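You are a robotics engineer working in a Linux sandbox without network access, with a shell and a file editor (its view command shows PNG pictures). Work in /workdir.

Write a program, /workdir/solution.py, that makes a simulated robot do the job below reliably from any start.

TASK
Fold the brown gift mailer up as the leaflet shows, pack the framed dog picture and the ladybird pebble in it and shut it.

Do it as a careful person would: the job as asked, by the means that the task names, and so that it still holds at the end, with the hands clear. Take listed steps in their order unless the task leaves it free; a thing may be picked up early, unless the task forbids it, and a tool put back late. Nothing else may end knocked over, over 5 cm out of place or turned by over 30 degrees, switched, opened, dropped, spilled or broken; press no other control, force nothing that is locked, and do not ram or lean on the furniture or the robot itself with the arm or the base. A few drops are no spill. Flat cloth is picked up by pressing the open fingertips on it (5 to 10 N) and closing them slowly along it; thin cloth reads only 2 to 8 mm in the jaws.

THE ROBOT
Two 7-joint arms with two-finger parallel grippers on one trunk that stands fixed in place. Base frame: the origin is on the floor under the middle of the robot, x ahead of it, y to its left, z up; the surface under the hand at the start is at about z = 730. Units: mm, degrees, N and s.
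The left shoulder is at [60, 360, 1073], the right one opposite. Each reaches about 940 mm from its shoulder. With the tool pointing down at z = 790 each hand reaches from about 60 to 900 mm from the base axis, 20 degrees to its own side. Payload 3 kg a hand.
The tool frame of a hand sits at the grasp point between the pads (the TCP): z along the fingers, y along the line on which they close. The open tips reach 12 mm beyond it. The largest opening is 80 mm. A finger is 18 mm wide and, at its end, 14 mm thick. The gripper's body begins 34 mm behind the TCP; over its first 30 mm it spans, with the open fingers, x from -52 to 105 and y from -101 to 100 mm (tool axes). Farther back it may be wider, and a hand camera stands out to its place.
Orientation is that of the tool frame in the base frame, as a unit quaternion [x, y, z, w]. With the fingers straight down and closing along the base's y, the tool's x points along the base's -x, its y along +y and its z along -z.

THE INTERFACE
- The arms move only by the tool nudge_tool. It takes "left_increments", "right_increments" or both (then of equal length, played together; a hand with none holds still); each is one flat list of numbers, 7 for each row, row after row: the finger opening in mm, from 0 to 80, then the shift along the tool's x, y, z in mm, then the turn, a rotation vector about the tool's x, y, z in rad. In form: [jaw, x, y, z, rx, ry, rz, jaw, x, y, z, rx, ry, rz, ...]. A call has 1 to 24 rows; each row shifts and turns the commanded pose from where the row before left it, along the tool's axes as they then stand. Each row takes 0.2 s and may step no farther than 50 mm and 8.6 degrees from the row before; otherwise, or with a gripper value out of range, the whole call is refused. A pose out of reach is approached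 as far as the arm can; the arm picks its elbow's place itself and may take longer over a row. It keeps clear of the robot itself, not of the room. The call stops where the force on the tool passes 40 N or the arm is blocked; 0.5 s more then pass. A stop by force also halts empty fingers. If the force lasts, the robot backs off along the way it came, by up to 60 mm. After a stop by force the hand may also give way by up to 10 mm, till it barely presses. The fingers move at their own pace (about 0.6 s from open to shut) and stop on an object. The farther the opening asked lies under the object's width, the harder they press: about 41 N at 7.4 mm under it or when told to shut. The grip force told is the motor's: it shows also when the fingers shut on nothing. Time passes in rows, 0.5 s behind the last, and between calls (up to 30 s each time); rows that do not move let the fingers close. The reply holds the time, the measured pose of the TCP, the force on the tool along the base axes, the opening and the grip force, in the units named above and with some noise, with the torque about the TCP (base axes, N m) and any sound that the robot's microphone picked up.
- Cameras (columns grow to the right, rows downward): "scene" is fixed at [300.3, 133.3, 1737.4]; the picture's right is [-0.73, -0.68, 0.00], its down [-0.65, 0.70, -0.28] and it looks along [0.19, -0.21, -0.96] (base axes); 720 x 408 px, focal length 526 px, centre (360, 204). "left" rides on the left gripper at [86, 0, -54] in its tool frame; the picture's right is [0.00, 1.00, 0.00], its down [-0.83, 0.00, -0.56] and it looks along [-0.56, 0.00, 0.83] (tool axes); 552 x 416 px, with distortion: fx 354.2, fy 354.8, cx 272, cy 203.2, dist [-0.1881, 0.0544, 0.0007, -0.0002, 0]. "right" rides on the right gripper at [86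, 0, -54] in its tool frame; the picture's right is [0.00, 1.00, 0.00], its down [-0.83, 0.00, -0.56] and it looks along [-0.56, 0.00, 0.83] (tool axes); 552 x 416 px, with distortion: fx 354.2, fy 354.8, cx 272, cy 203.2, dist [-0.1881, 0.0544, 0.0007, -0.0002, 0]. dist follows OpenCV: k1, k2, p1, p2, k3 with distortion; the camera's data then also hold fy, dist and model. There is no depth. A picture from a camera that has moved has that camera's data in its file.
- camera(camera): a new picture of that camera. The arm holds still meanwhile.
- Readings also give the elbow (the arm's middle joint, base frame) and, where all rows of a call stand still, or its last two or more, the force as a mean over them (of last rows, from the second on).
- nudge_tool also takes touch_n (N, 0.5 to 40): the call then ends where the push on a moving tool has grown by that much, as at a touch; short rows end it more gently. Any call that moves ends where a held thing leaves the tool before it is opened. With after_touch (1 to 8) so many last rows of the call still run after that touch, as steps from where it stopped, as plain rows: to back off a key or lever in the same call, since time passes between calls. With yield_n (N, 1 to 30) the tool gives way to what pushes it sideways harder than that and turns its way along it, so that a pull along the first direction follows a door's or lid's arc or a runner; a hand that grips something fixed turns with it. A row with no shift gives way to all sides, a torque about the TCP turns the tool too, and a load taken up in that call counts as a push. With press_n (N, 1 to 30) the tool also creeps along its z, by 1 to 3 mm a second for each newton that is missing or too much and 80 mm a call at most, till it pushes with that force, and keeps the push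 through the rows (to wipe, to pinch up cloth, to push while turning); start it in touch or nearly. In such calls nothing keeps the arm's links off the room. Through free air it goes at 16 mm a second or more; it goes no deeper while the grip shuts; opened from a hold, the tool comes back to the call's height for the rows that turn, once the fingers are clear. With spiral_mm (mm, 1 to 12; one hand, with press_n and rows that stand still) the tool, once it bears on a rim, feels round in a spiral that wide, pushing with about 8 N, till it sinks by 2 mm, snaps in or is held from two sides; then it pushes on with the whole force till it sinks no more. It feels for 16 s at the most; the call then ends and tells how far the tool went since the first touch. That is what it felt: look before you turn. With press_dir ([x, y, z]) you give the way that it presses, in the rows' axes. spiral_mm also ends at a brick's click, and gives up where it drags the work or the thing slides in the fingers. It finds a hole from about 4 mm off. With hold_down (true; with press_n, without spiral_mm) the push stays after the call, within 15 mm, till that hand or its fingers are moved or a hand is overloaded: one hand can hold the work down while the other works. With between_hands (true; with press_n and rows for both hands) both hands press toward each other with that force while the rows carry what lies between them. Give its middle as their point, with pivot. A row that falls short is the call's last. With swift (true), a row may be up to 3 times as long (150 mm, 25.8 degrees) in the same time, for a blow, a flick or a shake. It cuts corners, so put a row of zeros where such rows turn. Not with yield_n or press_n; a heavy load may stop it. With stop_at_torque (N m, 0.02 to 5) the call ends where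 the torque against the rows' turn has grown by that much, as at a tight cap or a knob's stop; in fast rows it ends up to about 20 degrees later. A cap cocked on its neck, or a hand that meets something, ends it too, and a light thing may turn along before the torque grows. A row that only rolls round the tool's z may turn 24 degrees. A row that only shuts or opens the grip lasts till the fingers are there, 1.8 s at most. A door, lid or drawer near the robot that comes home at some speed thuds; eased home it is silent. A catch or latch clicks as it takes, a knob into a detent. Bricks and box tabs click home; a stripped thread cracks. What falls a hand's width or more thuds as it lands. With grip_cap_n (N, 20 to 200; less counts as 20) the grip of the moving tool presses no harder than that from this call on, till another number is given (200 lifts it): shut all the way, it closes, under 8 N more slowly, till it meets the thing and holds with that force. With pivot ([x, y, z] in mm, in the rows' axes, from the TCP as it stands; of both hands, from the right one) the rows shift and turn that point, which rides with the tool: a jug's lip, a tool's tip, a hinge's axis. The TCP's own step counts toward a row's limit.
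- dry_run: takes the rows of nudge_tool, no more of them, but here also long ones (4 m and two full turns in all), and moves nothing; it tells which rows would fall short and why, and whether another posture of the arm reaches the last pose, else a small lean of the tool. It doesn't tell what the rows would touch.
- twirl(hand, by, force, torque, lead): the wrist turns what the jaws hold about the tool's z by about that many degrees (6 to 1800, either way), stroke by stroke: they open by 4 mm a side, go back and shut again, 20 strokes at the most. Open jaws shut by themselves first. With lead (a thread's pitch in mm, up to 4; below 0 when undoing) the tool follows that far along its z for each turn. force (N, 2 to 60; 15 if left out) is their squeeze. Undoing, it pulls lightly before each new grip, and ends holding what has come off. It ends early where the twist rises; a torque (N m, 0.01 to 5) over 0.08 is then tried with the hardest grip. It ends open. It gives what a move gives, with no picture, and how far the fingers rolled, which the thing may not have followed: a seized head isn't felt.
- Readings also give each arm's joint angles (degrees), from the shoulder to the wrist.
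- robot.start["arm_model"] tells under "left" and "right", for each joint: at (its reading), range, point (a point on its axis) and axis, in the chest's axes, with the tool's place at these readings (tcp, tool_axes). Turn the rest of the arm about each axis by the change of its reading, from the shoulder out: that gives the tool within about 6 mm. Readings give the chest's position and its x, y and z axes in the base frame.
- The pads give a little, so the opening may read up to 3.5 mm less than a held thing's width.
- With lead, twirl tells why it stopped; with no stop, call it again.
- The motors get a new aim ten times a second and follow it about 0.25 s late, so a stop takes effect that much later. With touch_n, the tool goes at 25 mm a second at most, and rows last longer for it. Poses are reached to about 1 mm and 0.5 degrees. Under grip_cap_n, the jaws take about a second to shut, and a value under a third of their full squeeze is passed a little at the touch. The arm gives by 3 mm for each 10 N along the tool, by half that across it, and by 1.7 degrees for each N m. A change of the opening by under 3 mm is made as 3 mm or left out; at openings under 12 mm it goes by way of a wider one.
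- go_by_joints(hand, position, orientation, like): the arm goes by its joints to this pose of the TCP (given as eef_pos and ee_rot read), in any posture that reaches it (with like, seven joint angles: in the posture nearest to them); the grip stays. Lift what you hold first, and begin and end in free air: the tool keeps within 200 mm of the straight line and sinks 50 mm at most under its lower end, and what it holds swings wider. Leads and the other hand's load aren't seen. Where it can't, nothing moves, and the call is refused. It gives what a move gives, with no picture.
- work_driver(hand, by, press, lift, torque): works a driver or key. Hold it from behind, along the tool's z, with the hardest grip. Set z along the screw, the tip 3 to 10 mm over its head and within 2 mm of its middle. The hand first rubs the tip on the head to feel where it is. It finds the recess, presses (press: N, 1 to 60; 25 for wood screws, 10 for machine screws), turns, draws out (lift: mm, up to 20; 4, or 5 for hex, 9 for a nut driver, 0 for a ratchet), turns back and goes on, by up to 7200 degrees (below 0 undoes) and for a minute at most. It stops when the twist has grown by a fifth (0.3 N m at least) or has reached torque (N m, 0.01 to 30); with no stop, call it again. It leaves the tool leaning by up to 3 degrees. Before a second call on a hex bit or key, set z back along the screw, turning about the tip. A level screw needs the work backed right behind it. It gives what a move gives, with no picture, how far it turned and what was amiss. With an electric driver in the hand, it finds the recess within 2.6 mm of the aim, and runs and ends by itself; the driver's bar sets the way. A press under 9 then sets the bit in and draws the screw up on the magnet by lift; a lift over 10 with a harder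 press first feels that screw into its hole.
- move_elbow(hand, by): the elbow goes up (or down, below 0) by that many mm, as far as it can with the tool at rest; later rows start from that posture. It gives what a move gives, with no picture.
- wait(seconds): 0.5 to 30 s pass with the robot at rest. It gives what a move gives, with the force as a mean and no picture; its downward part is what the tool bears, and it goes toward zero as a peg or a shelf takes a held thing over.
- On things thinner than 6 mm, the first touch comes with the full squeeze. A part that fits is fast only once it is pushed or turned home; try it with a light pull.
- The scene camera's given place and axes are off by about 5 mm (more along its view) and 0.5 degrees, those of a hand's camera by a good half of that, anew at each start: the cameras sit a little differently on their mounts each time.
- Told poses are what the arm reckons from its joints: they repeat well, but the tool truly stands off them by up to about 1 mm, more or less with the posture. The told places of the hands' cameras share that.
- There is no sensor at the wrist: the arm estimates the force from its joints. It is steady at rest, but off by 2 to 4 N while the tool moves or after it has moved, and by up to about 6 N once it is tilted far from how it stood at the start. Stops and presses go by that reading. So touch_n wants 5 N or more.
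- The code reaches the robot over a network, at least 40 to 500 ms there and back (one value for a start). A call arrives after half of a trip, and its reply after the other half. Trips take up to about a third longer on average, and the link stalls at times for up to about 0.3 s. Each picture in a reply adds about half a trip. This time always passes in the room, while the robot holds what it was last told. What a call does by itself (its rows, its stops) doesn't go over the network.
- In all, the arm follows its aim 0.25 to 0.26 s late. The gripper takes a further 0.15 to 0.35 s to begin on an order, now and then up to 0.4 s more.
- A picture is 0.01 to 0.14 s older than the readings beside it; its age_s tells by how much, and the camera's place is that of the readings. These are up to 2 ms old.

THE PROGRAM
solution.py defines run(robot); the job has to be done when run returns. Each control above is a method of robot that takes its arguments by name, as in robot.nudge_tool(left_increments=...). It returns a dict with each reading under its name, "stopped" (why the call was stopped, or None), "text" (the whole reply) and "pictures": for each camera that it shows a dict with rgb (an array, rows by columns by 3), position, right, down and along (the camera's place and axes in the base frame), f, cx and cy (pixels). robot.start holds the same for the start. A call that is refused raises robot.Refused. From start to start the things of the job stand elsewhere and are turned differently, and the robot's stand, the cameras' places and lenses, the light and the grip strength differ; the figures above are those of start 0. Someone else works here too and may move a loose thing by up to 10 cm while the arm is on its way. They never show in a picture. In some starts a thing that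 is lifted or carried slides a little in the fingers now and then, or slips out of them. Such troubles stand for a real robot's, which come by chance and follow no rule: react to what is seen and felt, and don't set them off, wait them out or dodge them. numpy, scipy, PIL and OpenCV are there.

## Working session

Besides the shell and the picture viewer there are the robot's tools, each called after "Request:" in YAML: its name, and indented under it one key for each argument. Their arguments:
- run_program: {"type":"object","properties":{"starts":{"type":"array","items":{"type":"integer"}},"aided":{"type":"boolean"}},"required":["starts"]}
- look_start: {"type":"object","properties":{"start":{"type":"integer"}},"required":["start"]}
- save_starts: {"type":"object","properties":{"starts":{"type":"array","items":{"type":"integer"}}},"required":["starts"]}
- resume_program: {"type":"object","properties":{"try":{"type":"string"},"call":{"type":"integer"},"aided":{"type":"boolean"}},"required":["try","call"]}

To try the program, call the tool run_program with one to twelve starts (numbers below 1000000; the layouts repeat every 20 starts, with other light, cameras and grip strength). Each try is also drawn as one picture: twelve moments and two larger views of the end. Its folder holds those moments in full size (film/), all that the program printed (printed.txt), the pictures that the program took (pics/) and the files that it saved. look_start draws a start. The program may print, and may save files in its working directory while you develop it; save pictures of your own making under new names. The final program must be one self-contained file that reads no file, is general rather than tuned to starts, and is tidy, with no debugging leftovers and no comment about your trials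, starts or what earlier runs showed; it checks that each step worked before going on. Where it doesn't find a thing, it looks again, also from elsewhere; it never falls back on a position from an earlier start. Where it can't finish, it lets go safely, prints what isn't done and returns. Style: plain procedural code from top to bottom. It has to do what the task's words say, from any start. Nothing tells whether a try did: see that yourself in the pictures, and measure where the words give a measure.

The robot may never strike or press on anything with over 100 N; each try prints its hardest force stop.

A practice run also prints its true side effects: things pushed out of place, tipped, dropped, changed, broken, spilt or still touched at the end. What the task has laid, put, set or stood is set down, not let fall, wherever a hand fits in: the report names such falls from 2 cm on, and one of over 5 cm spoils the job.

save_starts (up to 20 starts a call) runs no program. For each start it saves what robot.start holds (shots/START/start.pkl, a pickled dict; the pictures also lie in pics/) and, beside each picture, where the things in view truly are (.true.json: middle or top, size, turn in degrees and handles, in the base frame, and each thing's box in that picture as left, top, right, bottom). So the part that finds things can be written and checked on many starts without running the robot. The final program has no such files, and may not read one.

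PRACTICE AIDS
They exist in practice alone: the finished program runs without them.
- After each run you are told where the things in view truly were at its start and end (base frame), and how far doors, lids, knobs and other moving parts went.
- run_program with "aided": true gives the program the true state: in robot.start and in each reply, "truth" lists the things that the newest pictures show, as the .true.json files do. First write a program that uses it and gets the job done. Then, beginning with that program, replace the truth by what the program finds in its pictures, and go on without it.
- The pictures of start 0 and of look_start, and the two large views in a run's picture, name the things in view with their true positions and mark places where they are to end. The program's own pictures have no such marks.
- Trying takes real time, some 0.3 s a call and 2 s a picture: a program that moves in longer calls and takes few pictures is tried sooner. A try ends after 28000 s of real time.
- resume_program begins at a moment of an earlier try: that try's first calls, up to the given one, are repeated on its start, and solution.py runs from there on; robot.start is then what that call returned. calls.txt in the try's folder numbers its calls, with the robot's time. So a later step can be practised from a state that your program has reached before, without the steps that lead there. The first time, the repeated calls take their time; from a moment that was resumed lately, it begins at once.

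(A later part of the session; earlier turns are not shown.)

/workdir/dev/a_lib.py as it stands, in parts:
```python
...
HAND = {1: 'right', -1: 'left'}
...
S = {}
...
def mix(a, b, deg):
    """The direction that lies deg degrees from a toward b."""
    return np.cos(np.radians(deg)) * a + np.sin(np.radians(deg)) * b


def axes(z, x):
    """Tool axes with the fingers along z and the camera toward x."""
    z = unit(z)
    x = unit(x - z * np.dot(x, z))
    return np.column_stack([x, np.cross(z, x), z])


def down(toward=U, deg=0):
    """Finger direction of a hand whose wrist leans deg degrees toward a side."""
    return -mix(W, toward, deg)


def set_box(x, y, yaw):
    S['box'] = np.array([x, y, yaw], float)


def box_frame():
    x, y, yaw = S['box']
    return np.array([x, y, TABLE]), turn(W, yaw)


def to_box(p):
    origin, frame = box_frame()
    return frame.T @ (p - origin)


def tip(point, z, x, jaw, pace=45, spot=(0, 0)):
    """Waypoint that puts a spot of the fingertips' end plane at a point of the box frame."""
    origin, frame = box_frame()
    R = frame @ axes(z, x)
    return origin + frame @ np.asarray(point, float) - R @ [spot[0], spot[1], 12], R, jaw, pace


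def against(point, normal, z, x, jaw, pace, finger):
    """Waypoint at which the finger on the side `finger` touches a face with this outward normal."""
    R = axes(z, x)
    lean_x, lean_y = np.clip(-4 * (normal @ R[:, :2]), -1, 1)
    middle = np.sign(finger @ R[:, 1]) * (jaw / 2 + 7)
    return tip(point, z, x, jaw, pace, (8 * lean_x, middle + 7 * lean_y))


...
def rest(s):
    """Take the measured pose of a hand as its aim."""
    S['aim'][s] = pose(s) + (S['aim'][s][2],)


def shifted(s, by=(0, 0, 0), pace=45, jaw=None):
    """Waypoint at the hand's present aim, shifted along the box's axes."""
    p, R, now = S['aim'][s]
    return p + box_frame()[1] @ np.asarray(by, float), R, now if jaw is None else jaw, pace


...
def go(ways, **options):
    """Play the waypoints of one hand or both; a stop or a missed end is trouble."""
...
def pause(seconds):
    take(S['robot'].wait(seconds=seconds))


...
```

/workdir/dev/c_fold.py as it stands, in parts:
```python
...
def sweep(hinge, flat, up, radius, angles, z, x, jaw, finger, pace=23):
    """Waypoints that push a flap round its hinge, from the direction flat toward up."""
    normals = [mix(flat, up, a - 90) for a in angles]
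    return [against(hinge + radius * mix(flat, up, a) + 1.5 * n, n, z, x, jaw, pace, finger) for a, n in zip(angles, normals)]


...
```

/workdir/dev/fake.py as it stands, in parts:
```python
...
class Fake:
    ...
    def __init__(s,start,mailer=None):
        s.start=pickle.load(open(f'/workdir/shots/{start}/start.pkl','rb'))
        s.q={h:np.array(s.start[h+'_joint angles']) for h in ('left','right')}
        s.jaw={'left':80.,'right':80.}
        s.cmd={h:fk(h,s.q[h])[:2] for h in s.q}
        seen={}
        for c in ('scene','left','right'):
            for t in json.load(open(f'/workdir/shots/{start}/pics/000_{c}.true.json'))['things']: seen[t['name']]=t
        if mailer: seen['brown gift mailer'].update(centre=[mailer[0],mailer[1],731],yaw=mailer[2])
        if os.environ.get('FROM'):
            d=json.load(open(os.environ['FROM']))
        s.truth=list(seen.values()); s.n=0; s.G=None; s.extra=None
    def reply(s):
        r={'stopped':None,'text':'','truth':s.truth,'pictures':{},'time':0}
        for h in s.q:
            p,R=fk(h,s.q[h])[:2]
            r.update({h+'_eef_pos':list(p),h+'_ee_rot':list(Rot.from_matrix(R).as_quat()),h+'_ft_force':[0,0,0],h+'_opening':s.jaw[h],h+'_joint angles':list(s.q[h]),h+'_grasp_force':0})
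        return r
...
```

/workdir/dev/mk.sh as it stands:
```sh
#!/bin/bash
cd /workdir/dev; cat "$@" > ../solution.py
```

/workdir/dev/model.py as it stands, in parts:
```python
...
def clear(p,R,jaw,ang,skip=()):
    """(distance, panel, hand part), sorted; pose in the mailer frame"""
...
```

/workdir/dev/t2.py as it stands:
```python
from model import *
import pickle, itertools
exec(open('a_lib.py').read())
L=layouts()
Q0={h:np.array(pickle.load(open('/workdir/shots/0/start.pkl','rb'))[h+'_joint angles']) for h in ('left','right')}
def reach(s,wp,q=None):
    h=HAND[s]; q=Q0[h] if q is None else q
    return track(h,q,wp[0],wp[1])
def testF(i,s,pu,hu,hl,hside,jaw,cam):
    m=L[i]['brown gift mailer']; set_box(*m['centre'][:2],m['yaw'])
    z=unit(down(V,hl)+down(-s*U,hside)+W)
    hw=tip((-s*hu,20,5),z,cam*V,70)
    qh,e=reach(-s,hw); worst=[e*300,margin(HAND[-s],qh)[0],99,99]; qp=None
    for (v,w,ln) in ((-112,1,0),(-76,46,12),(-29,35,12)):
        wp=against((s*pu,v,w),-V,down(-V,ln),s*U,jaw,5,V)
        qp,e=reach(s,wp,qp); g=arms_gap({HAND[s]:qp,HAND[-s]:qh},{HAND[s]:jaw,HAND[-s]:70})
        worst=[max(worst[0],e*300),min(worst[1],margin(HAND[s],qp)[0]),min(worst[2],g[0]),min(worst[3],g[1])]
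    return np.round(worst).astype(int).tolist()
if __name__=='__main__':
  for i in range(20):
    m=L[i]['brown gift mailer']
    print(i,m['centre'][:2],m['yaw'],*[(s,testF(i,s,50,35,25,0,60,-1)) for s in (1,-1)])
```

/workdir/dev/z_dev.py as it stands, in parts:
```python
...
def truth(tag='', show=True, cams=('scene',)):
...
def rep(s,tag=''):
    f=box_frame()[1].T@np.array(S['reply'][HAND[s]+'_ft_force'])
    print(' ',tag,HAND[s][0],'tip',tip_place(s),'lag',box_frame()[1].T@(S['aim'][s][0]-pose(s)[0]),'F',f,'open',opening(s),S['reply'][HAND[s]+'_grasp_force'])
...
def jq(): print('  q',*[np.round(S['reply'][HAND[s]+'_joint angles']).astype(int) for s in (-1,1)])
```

View /workdir/tmp/a.png

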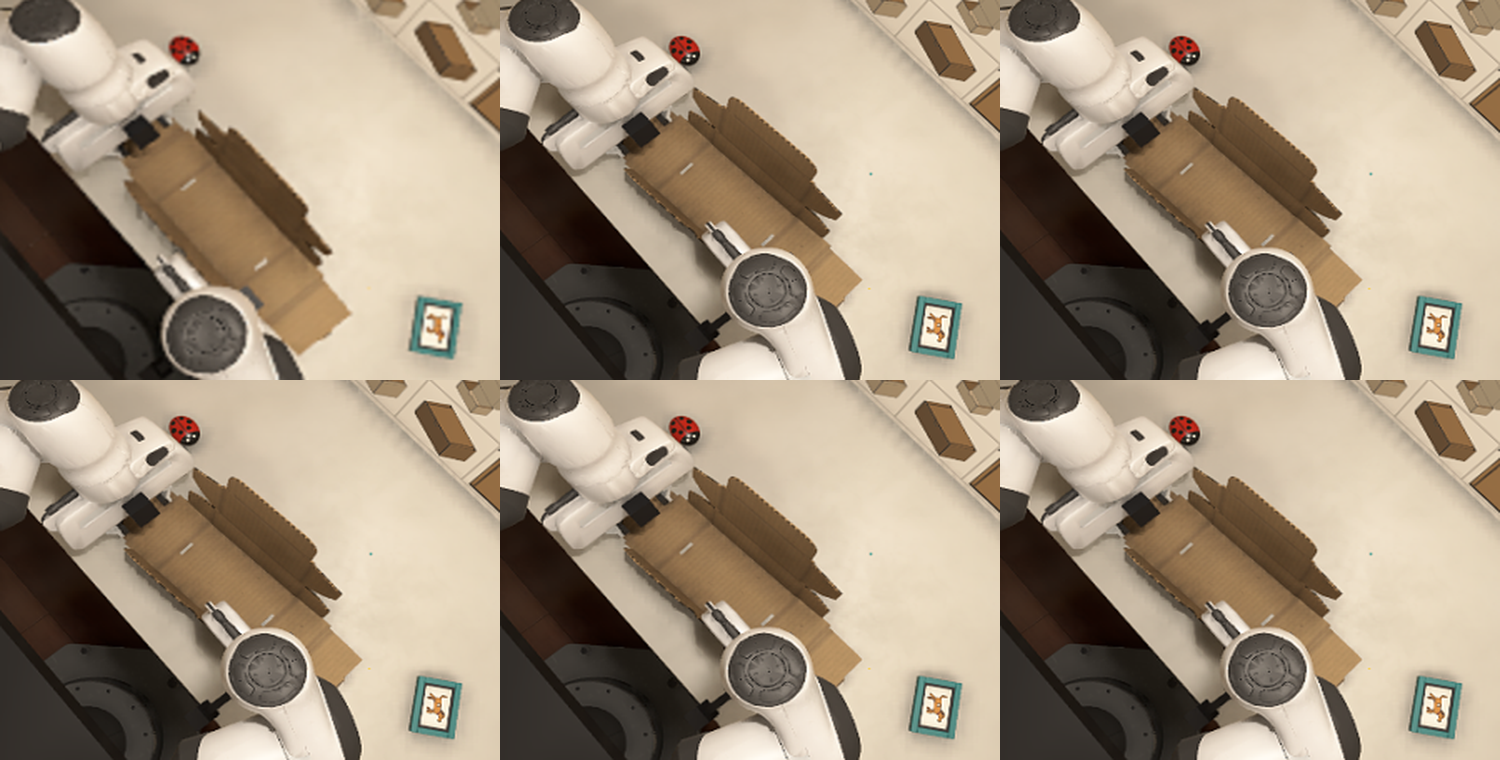

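```bash
cd /workdir/dev; cat > d_side.py <<'E'
def on_front(s, jaw=0, pace=45, wall=80, lift=0):
    """Waypoint with the jaws astride the front wall near its end, the hand leaning out of the other's way."""
    up = mix(-V, W, wall)
    return tip(s * 52 * U - 51.5 * V + (1.5 + lift) * W + 31 * up, -mix(up, s * U, 25), s * U, jaw, pace)


def above(waypoint, by, pace=45):
    """A waypoint shifted along the box's axes."""
    return (waypoint[0] + box_frame()[1] @ np.asarray(by, float), waypoint[1], waypoint[2], pace)


def hold_front(s):
    go({s: [on_front(s, 44, 45, lift=100), on_front(s, 44, 25, lift=40)]})
    rest(s)
    go({s: [on_front(s, 44, 15), on_front(s)]})
    go({s: [on_front(s, 0, 2, lift=-4)]})
    rep(s, 'hold')


def drop_front(s):
    go({s: [on_front(s, 0, 3), on_front(s, 44), on_front(s, 44, 20, lift=70), tip((s * 210, -20, 190), -W, -V, 44)]})


def round_ear(s, end, fold, wall, height, z, x, jaw, finger):
    """Waypoint at which a finger pushes an ear of the front (end -1) or back (end 1) wall round its crease."""
    up, inward = mix(end * V, W, wall), mix(end * V, W, wall + 90)
    return sweep(s * 80 * U + end * 51.5 * V + 1.5 * W + height * up, s * U, inward, 37, [fold], z, x, jaw, finger, 14)[0]


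def back_ear_1(s, fold):
    jaw = np.interp(fold, [0, 60], [56, 14])
    return round_ear(s, 1, fold, 80 + 8 * np.cos(np.radians(fold)), 17, down(s * U, 50), W, jaw, V)


def back_ear_2(s, fold):
    z = down(-V, np.interp(fold, [45, 100], [29, 13]))
    return round_ear(s, 1, fold, 80 + 13 * np.cos(np.radians(fold)), 30, z, -V, 0, -s * U)


def steps(s, way, n):
    for i in range(0, len(way), n):
        go({s: way[i:i + n]}); truth(str(i), cams=('scene', HAND[s]))
    rep(s); rep(-s); jq()


def fold_ears(s):
    hold_front(-s)
    way = [round_ear(s, -1, fold, 80, 24, -W, -V, 0, -s * U) for fold in range(-40, 161, 20)]
    go({s: [above(way[0], 90 * W), above(way[0], 30 * W)]})
    rest(s)
    steps(s, way, 4)
    pause(3)
    go({s: [shifted(s, (0, 18, 8), 10), shifted(s, (0, 18, 70), 25), shifted(s, (s * 80, 0, 110))]})
    truth(cams=('scene', HAND[s]))
    way = [back_ear_1(s, fold) for fold in range(-20, 101, 12)]
    go({s: [above(way[0], (s * 70, -30, 70)), above(way[0], (s * 45, 0, 5), 30)]})
    rest(s)
    steps(s, way, 4)
    pause(3)
    go({s: [shifted(s, (s * 80, 0, 10), 20), shifted(s, (s * 110, -10, 70))]})
    truth(cams=('scene', HAND[s]))
    way = [back_ear_2(s, fold) for fold in range(40, 161, 12)]
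    go({s: [tip((s * 190, 20, 80), -W, -V, 0), above(way[0], (s * 30, 0, 5), 30)]})
    rest(s)
    steps(s, way, 4)
    pause(3)
    go({s: [shifted(s, (0, -22, 12), 10), shifted(s, (0, -35, 70), 25), tip((s * 190, -10, 150), -W, -V, 0)]})
    truth(cams=('scene', HAND[s]))


E
cat > t5.py <<'E'
from t2 import *
exec(open('c_fold.py').read()); exec(open('d_side.py').read())
import model
set_box(410,0,-90); o,M=box_frame()
def show(tag,wp,ang):
    c=model.clear(M.T@(wp[0]-o),M.T@wp[1],wp[2],ang); seen={}
    for d,k,p in c: seen.setdefault(k,(d,p))
    print(tag,to_box(wp[0]+12*wp[1][:,2]).round(),[(k,)+v for k,v in seen.items() if v[0]<12])
show('hold',on_front(-1,44),{'back':88,'lid':5,'front':80})
for f in (-20,0,30,60,100):
    show(f,back_ear_1(1,f),{'front':80,'lid':5,'back':80+8*np.cos(np.radians(f)),'fearR':85,'bearR':max(f,0)})
E
python3 t5.py
cat > r1.py <<'E'
def test(robot):
    set_box(408,0,-90)
    go({1:[tip((230,30,230),-W,-V,0)]})
    go({-1:[shifted(-1,(0,0,90),25)]}); rest(-1)
    fold_ears(1)
E
./mk.sh a_lib.py c_fold.py d_side.py z_dev.py r1.py; python3 fake.py 13 2>&1
```

```text
hold [-52. -57.  32.] [('fearL', 6.5, 'body'), ('front', 7.9, 'body')]
-20 [110.  38.  22.] [('wingR', -4.5, 'camera'), ('bearR', 11.7, 'tip+')]
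0 [118.  26.  18.] [('bearR', -0.5, 'tip+'), ('wingR', 7.1, 'camera'), ('outerR', 8.0, 'tip+'), ('table', 10.9, ''), ('innerR', 11.3, 'block')]
30 [118.  18.  13.] [('bearR', 0.7, 'tip+'), ('outerR', 3.5, 'tip+'), ('table', 6.4, ''), ('innerR', 7.1, 'block')]
60 [105.  15.  16.] [('bearR', 0.6, 'tip+'), ('outerR', 5.7, 'tip+'), ('table', 8.7, ''), ('innerR', 9.1, 'block')]
100 [80.  0. 19.] [('fearR', -6.6, 'tip-'), ('bearR', -0.0, 'tip+'), ('wingR', 4.1, 'body'), ('base', 9.8, 'tip+'), ('outerR', 9.8, 'tip+')]
call 6 ['run:365', 'test:377', 'fold_ears:324'] {'arms': (48, 5, '')}
call 8 ['run:365', 'test:377', 'fold_ears:326'] {'arms': (48, 6, '')}
call 9 ['run:365', 'test:377', 'fold_ears:326'] {'arms': (18, 3, ''), 'hands': (-9, 3, 'Lblock-Rbody')}
call 10 ['run:365', 'test:377', 'fold_ears:328'] {'arms': (16, 3, ''), 'hands': (0, 1, 'Lblock-Rbody')}
call 16 ['run:365', 'test:377', 'fold_ears:338'] {'right joint': (5, 17, 6)}
call 18 ['run:365', 'test:377', 'fold_ears:340'] {'arms': (32, 4, '')}
call 19 ['run:365', 'test:377', 'fold_ears:340'] {'arms': (19, 3, ''), 'hands': (9, 3, 'Lbody-Rbody')}
call 20 ['run:365', 'test:377', 'fold_ears:342'] {'arms': (15, 4, ''), 'hands': (9, 3, 'Lbody-Rbody')}
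  q [  60   22   -8  142  133   15 -171] [ 22  23  16 146 -28  13  64]
  q [  60   22   -8  142  133   15 -171] [  1  30  25 142 105  35   9]
  q [  60   22   -8  142  133   15 -171] [ 50  26 -14 141 -31   3  68]
calls 20 {'left': array([  60.,   22.,   -8.,  142.,  133.,   15., -171.]), 'right': array([ 37.,  -9., -11., 160.,  -4.,  28.,  29.])}
```

```bash
cd /workdir/dev; python3 - <<'E'
s=open('fake.py').read()
s=s.replace("        s.jaw={'left'","""        if os.environ.get('Q'):
            v=np.array(os.environ['Q'].split(),float); s.q={'left':v[:7],'right':v[7:]}
        s.jaw={'left'""")
s=s.replace("s.n=0; s.G=None; s.extra=None","s.n=0; s.G=None; s.extra=None; s.start={**s.start,**{k:v for k,v in s.reply().items() if k!='pictures'}}")
open('fake.py','w').write(s)
s=open('d_side.py').read()
s=s.replace("-W, -V, 0, -s * U) for fold","-W, -V, 80, -s * U) for fold").replace("30, z, -V, 0, -s * U)","30, z, -V, 80, -s * U)").replace("[45, 100], [29, 13]","[45, 100], [14, 14]")
s=s.replace("tip((s * 190, 20, 80), -W, -V, 0)","tip((s * 220, 10, 80), -W, -V, 80)").replace("tip((s * 190, -10, 150), -W, -V, 0)","tip((s * 190, -10, 150), -W, -V, 80)")
s=s.replace("s * U, 25), s * U, jaw, pace)","s * U, 15), s * U, jaw, pace)").replace("+ 31 * up","+ 28 * up").replace("s * 52 * U","s * 55 * U")
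s=s.replace("np.cos(np.radians(fold)), 17,","np.cos(np.radians(fold)), 19,").replace("range(-20, 101, 12)","range(-12, 97, 12)")
open('d_side.py','w').write(s)
E
cat >> t5.py <<'E'
for f in (40,70,100,130,160):
    show(f,back_ear_2(1,f),{'front':80,'lid':5,'back':80+13*np.cos(np.radians(f)),'fearR':85,'bearR':max(f,0)})
E
python3 t5.py | tail -5; ./mk.sh a_lib.py c_fold.py d_side.py z_dev.py r1.py; Q="-21 34 29 152 -44 -6 -43 0 8 13 138 77 60 -129" python3 fake.py 13 2>&1
```

```text
40 [163.  37.  33.] [('bearR', -2.3, 'fing+'), ('lid', 0.3, 'body'), ('wingR', 0.3, 'body'), ('tuck', 7.1, 'body')]
70 [148.  28.  37.] [('bearR', -2.4, 'fing+'), ('wingR', 6.6, 'block')]
100 [129.  17.  37.] [('bearR', -0.2, 'tip+')]
130 [111.  25.  37.] [('bearR', 0.2, 'tip+')]
160 [100.  42.  33.] [('bearR', -0.2, 'tip+'), ('wingR', 6.4, 'block'), ('front', 8.9, 'camera'), ('lid', 11.1, 'block'), ('fearR', 11.6, 'camera')]
  q [ 46  26  -6 157 -22 -21 -29] [  1  24  28 149 -48  15  75]
  q [ 46  26  -6 157 -22 -21 -29] [-23  40  47 141 100  21   5]
  q [ 46  26  -6 157 -22 -21 -29] [ 33  24  -6 141 -64   4  91]
calls 20 {'left': array([ 46.,  26.,  -6., 157., -22., -21., -29.]), 'right': array([ 18.,  -9.,   9., 160.,   3.,  28.,  25.])}
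```

Request:
resume_program:
  try: "028_start13"
  call: 44
  aided: true

```text
start 13: the program ran to its end; ended at 170 s after 47 calls; force stops 0; side effects: gift box front is still touched; picture: runs/031_start13/film.png
truly, at the start (base frame, mm): brown gift mailer middle [452.0, -41.0, 731.0], turned -94.0 degrees; framed dog picture middle [523.0, -290.0, 738.0], turned -141.0 degrees; brown gift mailer inside top [456.0, -41.0, 733.0], turned -94.0 degrees; ladybird pebble middle [536.0, 242.0, 740.0], turned -96.0 degrees; brown gift mailer right inner wall middle [438.0, -218.0, 731.0], turned to -0.0 degrees (shut 90.0, open 0.0); brown gift mailer left lid wing middle [619.0, 40.0, 731.0], turned to 0.0 degrees (shut 90.0, open 0.0); brown gift mailer right wall top middle [441.0, -187.0, 731.0], turned to -0.0 degrees (shut 90.0, open 0.0); brown gift mailer left back ear middle [539.0, 55.0, 731.0], turned to 0.0 degrees (shut 90.0, open 0.0); brown gift mailer right outer wall middle [443.0, -154.0, 731.0], turned to -0.0 degrees (shut 90.0, open 0.0); brown gift mailer right back ear middle [523.0, -149.0, 731.0], turned to 0.0 degrees (shut 90.0, open 0.0); brown gift mailer left inner wall middle [465.0, 136.0, 731.0], turned to -0.0 degrees (shut 90.0, open 0.0); brown gift mailer left wall top middle [463.0, 104.0, 731.0], turned to -0.0 degrees (shut 90.0, open 0.0); brown gift mailer left outer wall middle [460.0, 72.0, 731.0], turned to -0.0 degrees (shut 90.0, open 0.0); brown gift mailer right lid wing middle [605.0, -146.0, 731.0], turned to 0.0 degrees (shut 90.0, open 0.0); brown gift mailer right front ear middle [365.0, -137.0, 731.0], turned to -0.0 degrees (shut 90.0, open 0.0); mailer leaflet middle [871.0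, 3.0, 863.0], turned -89.0 degrees
truly, at the end (base frame, mm): brown gift mailer middle [408.0, -1.0, 731.0], turned -90.0 degrees; framed dog picture middle [523.0, -290.0, 738.0], turned -141.0 degrees; brown gift mailer inside top [412.0, 0.0, 733.0], turned -90.0 degrees; ladybird pebble middle [536.0, 242.0, 740.0], turned -96.0 degrees; brown gift mailer left front ear middle [351.0, 102.0, 759.0], turned to 0.0 degrees (shut 90.0, open 0.0); brown gift mailer front wall middle [351.0, -1.0, 760.0], turned to 79.5 degrees (shut 90.0, open 0.0); brown gift mailer left outer wall middle [407.0, 113.0, 732.0], turned to 0.2 degrees (shut 90.0, open 0.0); brown gift mailer left wall top middle [407.0, 145.0, 732.0], turned to -0.5 degrees (shut 90.0, open 0.0); brown gift mailer left back ear middle [470.0, 102.0, 757.0], turned to -1.1 degrees (shut 90.0, open 0.0); brown gift mailer back wall middle [471.0, 0.0, 759.0], turned to 67.3 degrees (shut 90.0, open 0.0); brown gift mailer left inner wall middle [407.0, 177.0, 732.0], turned to 0.6 degrees (shut 90.0, open 0.0); brown gift mailer right front ear middle [374.0, -80.0, 763.0], turned to 92.4 degrees (shut 90.0, open 0.0); brown gift mailer right lid wing middle [498.0, -94.0, 833.0], turned to 0.1 degrees (shut 90.0, open 0.0); brown gift mailer right inner wall middle [408.0, -178.0, 732.0], turned to -0.1 degrees (shut 90.0, open 0.0); brown gift mailer right wall top middle [408.0, -146.0, 732.0], turned to 0.0 degrees (shut 90.0, open 0.0); brown gift mailer left lid wing middle [498.0, 93.0, 833.0], turned to 0.0 degrees (shut 90.0, open 0.0)
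truly, parts that move: brown gift mailer right inner wall turns from 90 (shut) to 0 (open) degrees: -0 at the start, -0.1 to -0 on the way, -0.1 at the end; brown gift mailer left lid wing turns from 90 (shut) to 0 (open) degrees: 0 at the start, 0 to 0 on the way, 0 at the end; brown gift mailer right wall top turns from 90 (shut) to 0 (open) degrees: -0 at the start, -0 to -0 on the way, 0 at the end; brown gift mailer left back ear turns from 90 (shut) to 0 (open) degrees: 0 at the start, -1.1 to 0 on the way, -1.1 at the end; brown gift mailer right outer wall turns from 90 (shut) to 0 (open) degrees: -0 at the start, -0 to 0.1 on the way, 0.1 at the end; brown gift mailer right back ear turns from 90 (shut) to 0 (open) degrees: 0 at the start, -1.1 to 161.6 on the way, 158.7 at the end; brown gift mailer left inner wall turns from 90 (shut) to 0 (open) degrees: -0 at the start, -0 to 0.7 on the way, 0.6 at the end; brown gift mailer left wall top turns from 90 (shut) to 0 (open) degrees: -0 at the start, -0.5 to -0 on the way, -0.5 at the end
  hold l tip [-54.7 -56.4  28.8] lag [-0.3  0.1 -3.7] F [-2.1 -2.3 16.9] open 2.8 30.2
  0 T ([411.0, 1.0, 732.0], -88.0, 0) back=78 front=79 Rfrontear=25
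  4 T ([410.0, 0.0, 732.0], -89.0, 0) back=78 front=79 Rfrontear=105
  8 T ([408.0, 0.0, 732.0], -90.0, 0) back=78 front=79 Rfrontear=161
   r tip [101.1 -33.6  27.7] lag [-1.3 -0.2 -0.1] F [1.4 1.2 1. ] open 79.8 0.0
   l tip [-54.5 -56.   28.4] lag [-0.5 -0.3 -3.3] F [ 1.3 -1.3 12.8] open 2.8 29.9
  q [ 46  25  -6 157 -20 -21 -30] [  0  24  30 149 -49  16  75]
   T ([408.0, -1.0, 732.0], -90.0, 0) back=78 front=79 Rfrontear=92
  0 T ([407.0, -1.0, 732.0], -90.0, 0) back=92 front=80 Rbackear=18 Rfrontear=92
  4 T ([408.0, -1.0, 732.0], -90.0, 0) back=86 front=80 Rbackear=72 Rfrontear=92
  8 T ([408.0, 0.0, 732.0], -90.0, 0) back=83 front=80 Rbackear=99 Rfrontear=98
   r tip [82.9  2.9 20.8] lag [-0.1 -1.   0.2] F [ 1.9 -0.7  1.8] open 13.8 0.3
   l tip [-54.4 -56.4  28.1] lag [-0.6  0.1 -3. ] F [2.9 1.5 7.1] open 2.8 30.0
  q [ 46  25  -6 157 -20 -21 -30] [-20  38  45 141 101  23   6]
   T ([408.0, -1.0, 732.0], -90.0, 0) back=81 front=80 Rbackear=56
  0 T ([408.0, -1.0, 732.0], -90.0, 0) back=80 front=80 Rbackear=80 Rfrontear=92
  4 T ([408.0, 0.0, 732.0], -90.0, 0) back=81 front=79 Rbackear=129 Rfrontear=92
  8 T ([409.0, 0.0, 732.0], -89.0, 0) back=71 front=79 lid=4 Rbackear=161 Rfrontear=92
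   r tip [99.5 41.2 32. ] lag [0.2 0.9 0.7] F [ 1.4 -1.9 -1. ] open 79.9 0.1
   l tip [-54.7 -56.4  27.7] lag [-0.3  0.1 -2.6] F [-0.9  0.3  7.9] open 2.8 29.5
  q [ 47  25  -6 157 -20 -21 -30] [ 40  25 -12 142 -58   2  87]
   T ([408.0, 0.0, 732.0], -90.0, 0) back=67 front=80 Rfrontear=92
```

```bash
cd /workdir/runs/031_start13; tail -2 calls.txt; python3 -c "
from PIL import Image
import glob
f=sorted(glob.glob('pics/*right.png'))[-2:]; g=sorted(glob.glob('pics/*scene.png'))[-2:]
c=Image.new('RGB',(1152,832))
for i in range(2):
    c.paste(Image.open(f[i]),(0,416*i)); c.paste(Image.open(g[i]).crop((170,130,470,338)).resize((600,416),Image.LANCZOS),(552,416*i))
c.save('/workdir/tmp/a.png')
"
```

```text
90 169.5 s camera
91 169.8 s camera
```

View /workdir/tmp/a.png

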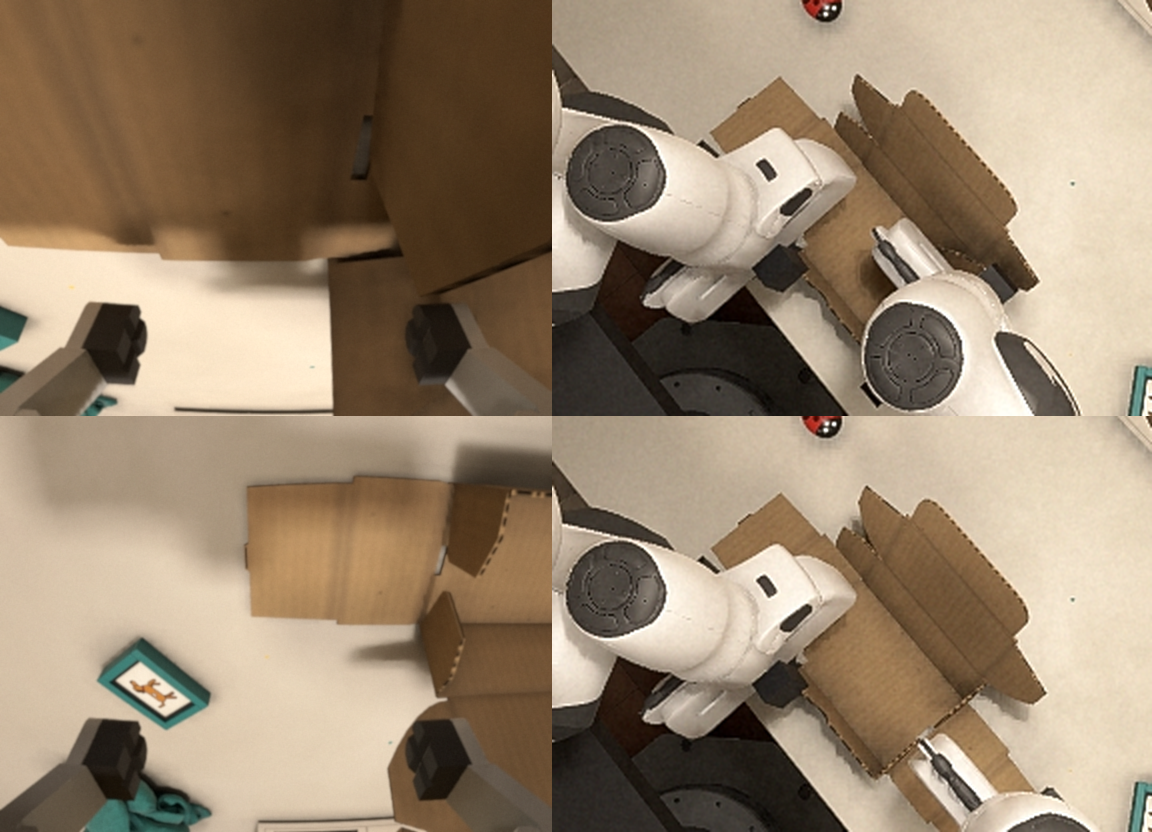

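```bash
cd /workdir/dev; cat >> d_side.py <<'E'
def under_side(s, a, pace=23):
    """Waypoint with the outer finger's pad under the end of the side panel, raised by a degrees."""
    z = down(s * U, np.interp(a, [50, 85], [33, 5]))
    return sweep(s * 83 * U - 5 * V + 1.5 * W, s * U, W, 113, [a], z, -V, np.interp(a, [25, 55], [80, 20]), s * U, pace)[0]


def behind_side(s, a):
    """Waypoint with the inner finger's back against the end of the side panel, raised by a degrees."""
    z = down(s * U, np.interp(a, [45, 85], [20, 0]))
    return against(s * 83 * U - 3 * V + 1.5 * W + 125.5 * mix(s * U, W, a) + 11 * z, s * U, z, -V, 80, 23, -s * U)


def over_side(s, fold, jaw):
    """Waypoint with the inner finger on the inner wall, which is folded over the upright outer wall."""
    crease = s * 83 * U - 3 * V + 60.5 * W + 7 * mix(W, -s * U, fold / 2)
    radius = 42 + 6 * np.clip(4 * np.cos(np.radians(fold)), -1, 1)
    return sweep(crease, W, -s * U, radius, [fold], -W, -V, jaw, -s * U, 8)[0]


def close_side(s):
    first = under_side(s, 6)
    go({-s: [on_front(-s, 0, 12, lift=60)], s: [above(first, (s * 25, 0, 70)), above(first, (s * 25, 0, 10), 25)]})
    rest(s)
    truth('lifted', cams=('scene', HAND[s]))
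    go({s: [above(first, (s * 12, 0, 0), 6), under_side(s, 6, 6)]})
    go({-s: [on_front(-s, 0, 12, lift=10), on_front(-s, 0, 3, lift=-4)]})
    truth('down', cams=('scene', HAND[s])); rep(-s)
    steps(s, [under_side(s, a) for a in range(10, 89, 6)], 7)
    go({s: [under_side(s, a) for a in range(80, 31, -8)] + [above(under_side(s, 32), (s * 30, 0, -5), 15)]})
    first = behind_side(s, 34)
    go({s: [above(first, (s * 40, 0, 0), 25)], -s: [on_front(-s, 0, 3, 90, -4)]})
    truth('set', cams=('scene', HAND[s]))
    steps(s, [behind_side(s, a) for a in range(34, 91, 8)], 8)
    steps(s, [over_side(s, fold, 80) for fold in range(10, 121, 10)], 3)
    steps(s, [over_side(s, 120, jaw) for jaw in (70, 60, 50, 42)], 4)
    steps(s, [over_side(s, fold, jaw) for fold, jaw in ((130, 39), (140, 35), (150, 30), (160, 24), (170, 18))], 2)
    S['heard'] = ''
    go({s: [tip((s * 79.5, -3, 22), -W, -V, jaw, 2) for jaw in (12, 6, 6, 6)]})
    truth('shut', cams=('scene', HAND[s])); rep(s); print([line for line in S['heard'].split('\n') if 'click' in line or 'sound' in line or 'heard' in line])
    go({s: [tip((s * 79.5, -3, 22), -W, -V, 40, 2), tip((s * 79.5, -3, 90), -W, -V, 40, 15), tip((s * 190, -10, 150), -W, -V, 80)]})
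    truth(cams=('scene', HAND[s]))


E
cat > r1.py <<'E'
def test(robot):
    set_box(408,0,-90)
    S['aim'][-1]=on_front(-1,0,2,lift=-4)[:3]
    pause(2); truth(cams=('scene','right'))
    close_side(1)
E
./mk.sh a_lib.py c_fold.py d_side.py z_dev.py r1.py; Q="47 25 -6 157 -20 -21 -30 18 -9 9 160 3 28 25" python3 fake.py 13 2>&1
```

```text
call 12 ['run:408', 'test:420', 'close_side:379'] {'hands': (7, 2, 'Lblock-Rbody')}
call 13 ['run:408', 'test:420', 'close_side:380'] {'arms': (35, 4, ''), 'hands': (5, 4, 'Lbody-Rbody')}
call 14 ['run:408', 'test:420', 'close_side:381'] {'arms': (37, 1, ''), 'hands': (6, 1, 'Lbody-Rbody')}
call 15 ['run:408', 'test:420', 'close_side:381'] {'arms': (42, 1, ''), 'hands': (6, 2, 'Lblock-Rbody')}
call 16 ['run:408', 'test:420', 'close_side:381'] {'arms': (48, 1, ''), 'hands': (6, 1, 'Lblock-Rbody')}
call 17 ['run:408', 'test:420', 'close_side:383'] {'arms': (49, 1, ''), 'hands': (6, 3, 'Lblock-Rbody')}
call 18 ['run:408', 'test:420', 'close_side:385'] {'arms': (48, 5, ''), 'hands': (6, 1, 'Lblock-Rbody')}
  q [ 47  25  -7 157 -21 -21 -29] [ 46   6  -6 150  13  21  28]
  q [ 11  26  21 152 -40  -6 -21] [ 43   2 -10 154   1  23  32]
  q [ 11  26  21 152 -40  -6 -21] [ 45  18  -5 147   6  15  34]
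  q [ 11  26  21 152 -40  -6 -21] [ 46  19  -5 145   6  16  36]
  q [ 11  26  21 152 -40  -6 -21] [ 44  23  -4 145   7  12  34]
calls 18 {'left': array([ 11.,  26.,  21., 152., -40.,  -6., -21.]), 'right': array([ 40.,  -9., -14., 160.,  -4.,  28.,  30.])}
```

```bash
cd /workdir/dev; python3 - <<'E'
s=open('d_side.py').read()
s=s.replace("s * U, 15), s * U, jaw, pace)","s * U, 23), s * U, jaw, pace)").replace("+ 28 * up","+ 31 * up").replace("s * 55 * U","s * 62 * U")
open('d_side.py','w').write(s)
E
cat > r1.py <<'E'
def test(robot):
    set_box(408,0,-90)
    pause(2); truth(cams=('scene','right'))
    go({-1:[shifted(-1,(0,0,4),4),shifted(-1,(0,0,4),4,44),shifted(-1,(0,0,45),20,44)]}); rest(-1)
    hold_front(-1)
    close_side(1)
E
./mk.sh a_lib.py c_fold.py d_side.py z_dev.py r1.py; Q="47 25 -6 157 -20 -21 -30 18 -9 9 160 3 28 25" python3 fake.py 13 2>&1; python3 t5.py | head -1
```

```text
call 3 ['run:408', 'test:420', 'hold_front:290'] {'left joint': (3, 3, 6)}
call 4 ['run:408', 'test:420', 'hold_front:291'] {'left joint': (3, 2, 6)}
call 5 ['run:408', 'test:421', 'close_side:367'] {'left joint': (4, 1, 6)}
call 7 ['run:408', 'test:421', 'close_side:371'] {'left joint': (3, 10, 6)}
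call 17 ['run:408', 'test:421', 'close_side:380'] {'hands': (7, 4, 'Lblock-Rbody')}
call 18 ['run:408', 'test:421', 'close_side:381'] {'hands': (8, 1, 'Lblock-Rbody')}
call 19 ['run:408', 'test:421', 'close_side:381'] {'hands': (10, 1, 'Lblock-Rbody')}
  q [ 30  29   4 159 -24 -30 -36] [ 46   6  -6 150  13  21  28]
  q [  3  30  22 153 -47 -15 -22] [ 43   2 -10 154   1  23  32]
  q [  3  30  22 153 -47 -15 -22] [ 45  18  -5 147   6  15  34]
  q [  3  30  22 153 -47 -15 -22] [ 46  19  -5 145   6  16  36]
  q [  3  30  22 153 -47 -15 -22] [ 44  23  -4 145   7  12  34]
calls 22 {'left': array([  3.,  30.,  22., 153., -47., -15., -22.]), 'right': array([ 40.,  -9., -14., 160.,  -4.,  28.,  30.])}
hold [-62. -57.  32.] [('fearL', 8.4, 'body')]
```

```bash
cd /workdir/dev; ls; cat mk.sh; cat a_lib.py
```

```text
a_lib.py
c_fold.py
d_side.py
fake.py
kin.py
mk.sh
model.py
old
r1.py
r2.py
t1.py
t2.py
t3.py
t4.py
t5.py
vis.py
z_dev.py
#!/bin/bash
cd /workdir/dev; cat "$@" > ../solution.py
import cv2
import numpy as np
from scipy.spatial.transform import Rotation

TABLE = 730.0
HAND = {1: 'right', -1: 'left'}
U, V, W = np.eye(3)
S = {}


class Trouble(Exception):
    """A step did not go as it should."""


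# ---------------------------------------------------------------- geometry

def unit(v):
    v = np.asarray(v, float)
    return v / np.linalg.norm(v)


def turn(axis, deg):
    return Rotation.from_rotvec(unit(axis) * np.radians(deg)).as_matrix()


def mix(a, b, deg):
    """The direction that lies deg degrees from a toward b."""
    return np.cos(np.radians(deg)) * a + np.sin(np.radians(deg)) * b


def axes(z, x):
    """Tool axes with the fingers along z and the camera toward x."""
    z = unit(z)
    x = unit(x - z * np.dot(x, z))
    return np.column_stack([x, np.cross(z, x), z])


def down(toward=U, deg=0):
    """Finger direction of a hand whose wrist leans deg degrees toward a side."""
    return -mix(W, toward, deg)


def set_box(x, y, yaw):
    S['box'] = np.array([x, y, yaw], float)


def box_frame():
    x, y, yaw = S['box']
    return np.array([x, y, TABLE]), turn(W, yaw)


def to_box(p):
    origin, frame = box_frame()
    return frame.T @ (p - origin)


def tip(point, z, x, jaw, pace=45, spot=(0, 0)):
    """Waypoint that puts a spot of the fingertips' end plane at a point of the box frame."""
    origin, frame = box_frame()
    R = frame @ axes(z, x)
    return origin + frame @ np.asarray(point, float) - R @ [spot[0], spot[1], 12], R, jaw, pace


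def against(point, normal, z, x, jaw, pace, finger):
    """Waypoint at which the finger on the side `finger` touches a face with this outward normal."""
    R = axes(z, x)
    lean_x, lean_y = np.clip(-4 * (normal @ R[:, :2]), -1, 1)
    middle = np.sign(finger @ R[:, 1]) * (jaw / 2 + 7)
    return tip(point, z, x, jaw, pace, (8 * lean_x, middle + 7 * lean_y))


# ---------------------------------------------------------------- moving

def take(reply):
    S['reply'] = reply
    return reply


def pose(s):
    reply = S['reply']
    return np.array(reply[HAND[s] + '_eef_pos'], float), Rotation.from_quat(reply[HAND[s] + '_ee_rot']).as_matrix()


def tip_place(s):
    p, R = pose(s)
    return to_box(p + 12 * R[:, 2])


def lag(s):
    """How far a hand stands off its aim, along the box's axes."""
    return box_frame()[1].T @ (pose(s)[0] - S['aim'][s][0])


def opening(s):
    return S['reply'][HAND[s] + '_opening']


def rest(s):
    """Take the measured pose of a hand as its aim."""
    S['aim'][s] = pose(s) + (S['aim'][s][2],)


def shifted(s, by=(0, 0, 0), pace=45, jaw=None):
    """Waypoint at the hand's present aim, shifted along the box's axes."""
    p, R, now = S['aim'][s]
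    return p + box_frame()[1] @ np.asarray(by, float), R, now if jaw is None else jaw, pace


def cut(s, way):
    """Cut a list of waypoints into one pose for each row."""
    p, R, _ = S['aim'][s]
    poses = []
    for p1, R1, jaw, pace in way:
        spin = Rotation.from_matrix(R.T @ R1).as_rotvec()
        n = max(np.linalg.norm(p1 - p) / pace, np.degrees(np.linalg.norm(spin)) / np.clip(pace, 3, 8.3))
        n = max(1, int(np.ceil(n - 1e-6)))
        poses += [(p + (p1 - p) * i / n, R @ Rotation.from_rotvec(spin * i / n).as_matrix(), jaw) for i in range(1, n + 1)]
        p, R = p1, R1
    return poses


def rows(s, poses):
    p, R, _ = S['aim'][s]
    flat = []
    for p1, R1, jaw in poses:
        flat += [jaw, *(R.T @ (p1 - p)), *Rotation.from_matrix(R.T @ R1).as_rotvec()]
        p, R = p1, R1
    return [float(value) for value in flat]


def go(ways, **options):
    """Play the waypoints of one hand or both; a stop or a missed end is trouble."""
    plan = {s: cut(s, way) for s, way in ways.items()}
    n = max(len(poses) for poses in plan.values())
    for first in range(0, n, 24):
        part = {s: (poses + poses[-1:] * n)[first:min(n, first + 24)] for s, poses in plan.items()}
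        reply = take(S['robot'].nudge_tool(**{HAND[s] + '_increments': rows(s, part[s]) for s in part}, **options))
        S['heard'] += reply['text']
        for s in part:
            S['aim'][s] = part[s][-1]
        missed = [s for s in part if np.linalg.norm(pose(s)[0] - S['aim'][s][0]) > 16]
        if reply['stopped'] or missed:
            for s in HAND:
                rest(s)
            raise Trouble(reply['stopped'] or 'the %s hand fell short' % HAND[missed[0]])


def pause(seconds):
    take(S['robot'].wait(seconds=seconds))


def begin(robot):
    S.update(robot=robot, reply=robot.start, heard='')
    S['aim'] = {s: pose(s) + (float(np.clip(opening(s), 0, 80)),) for s in HAND}
```

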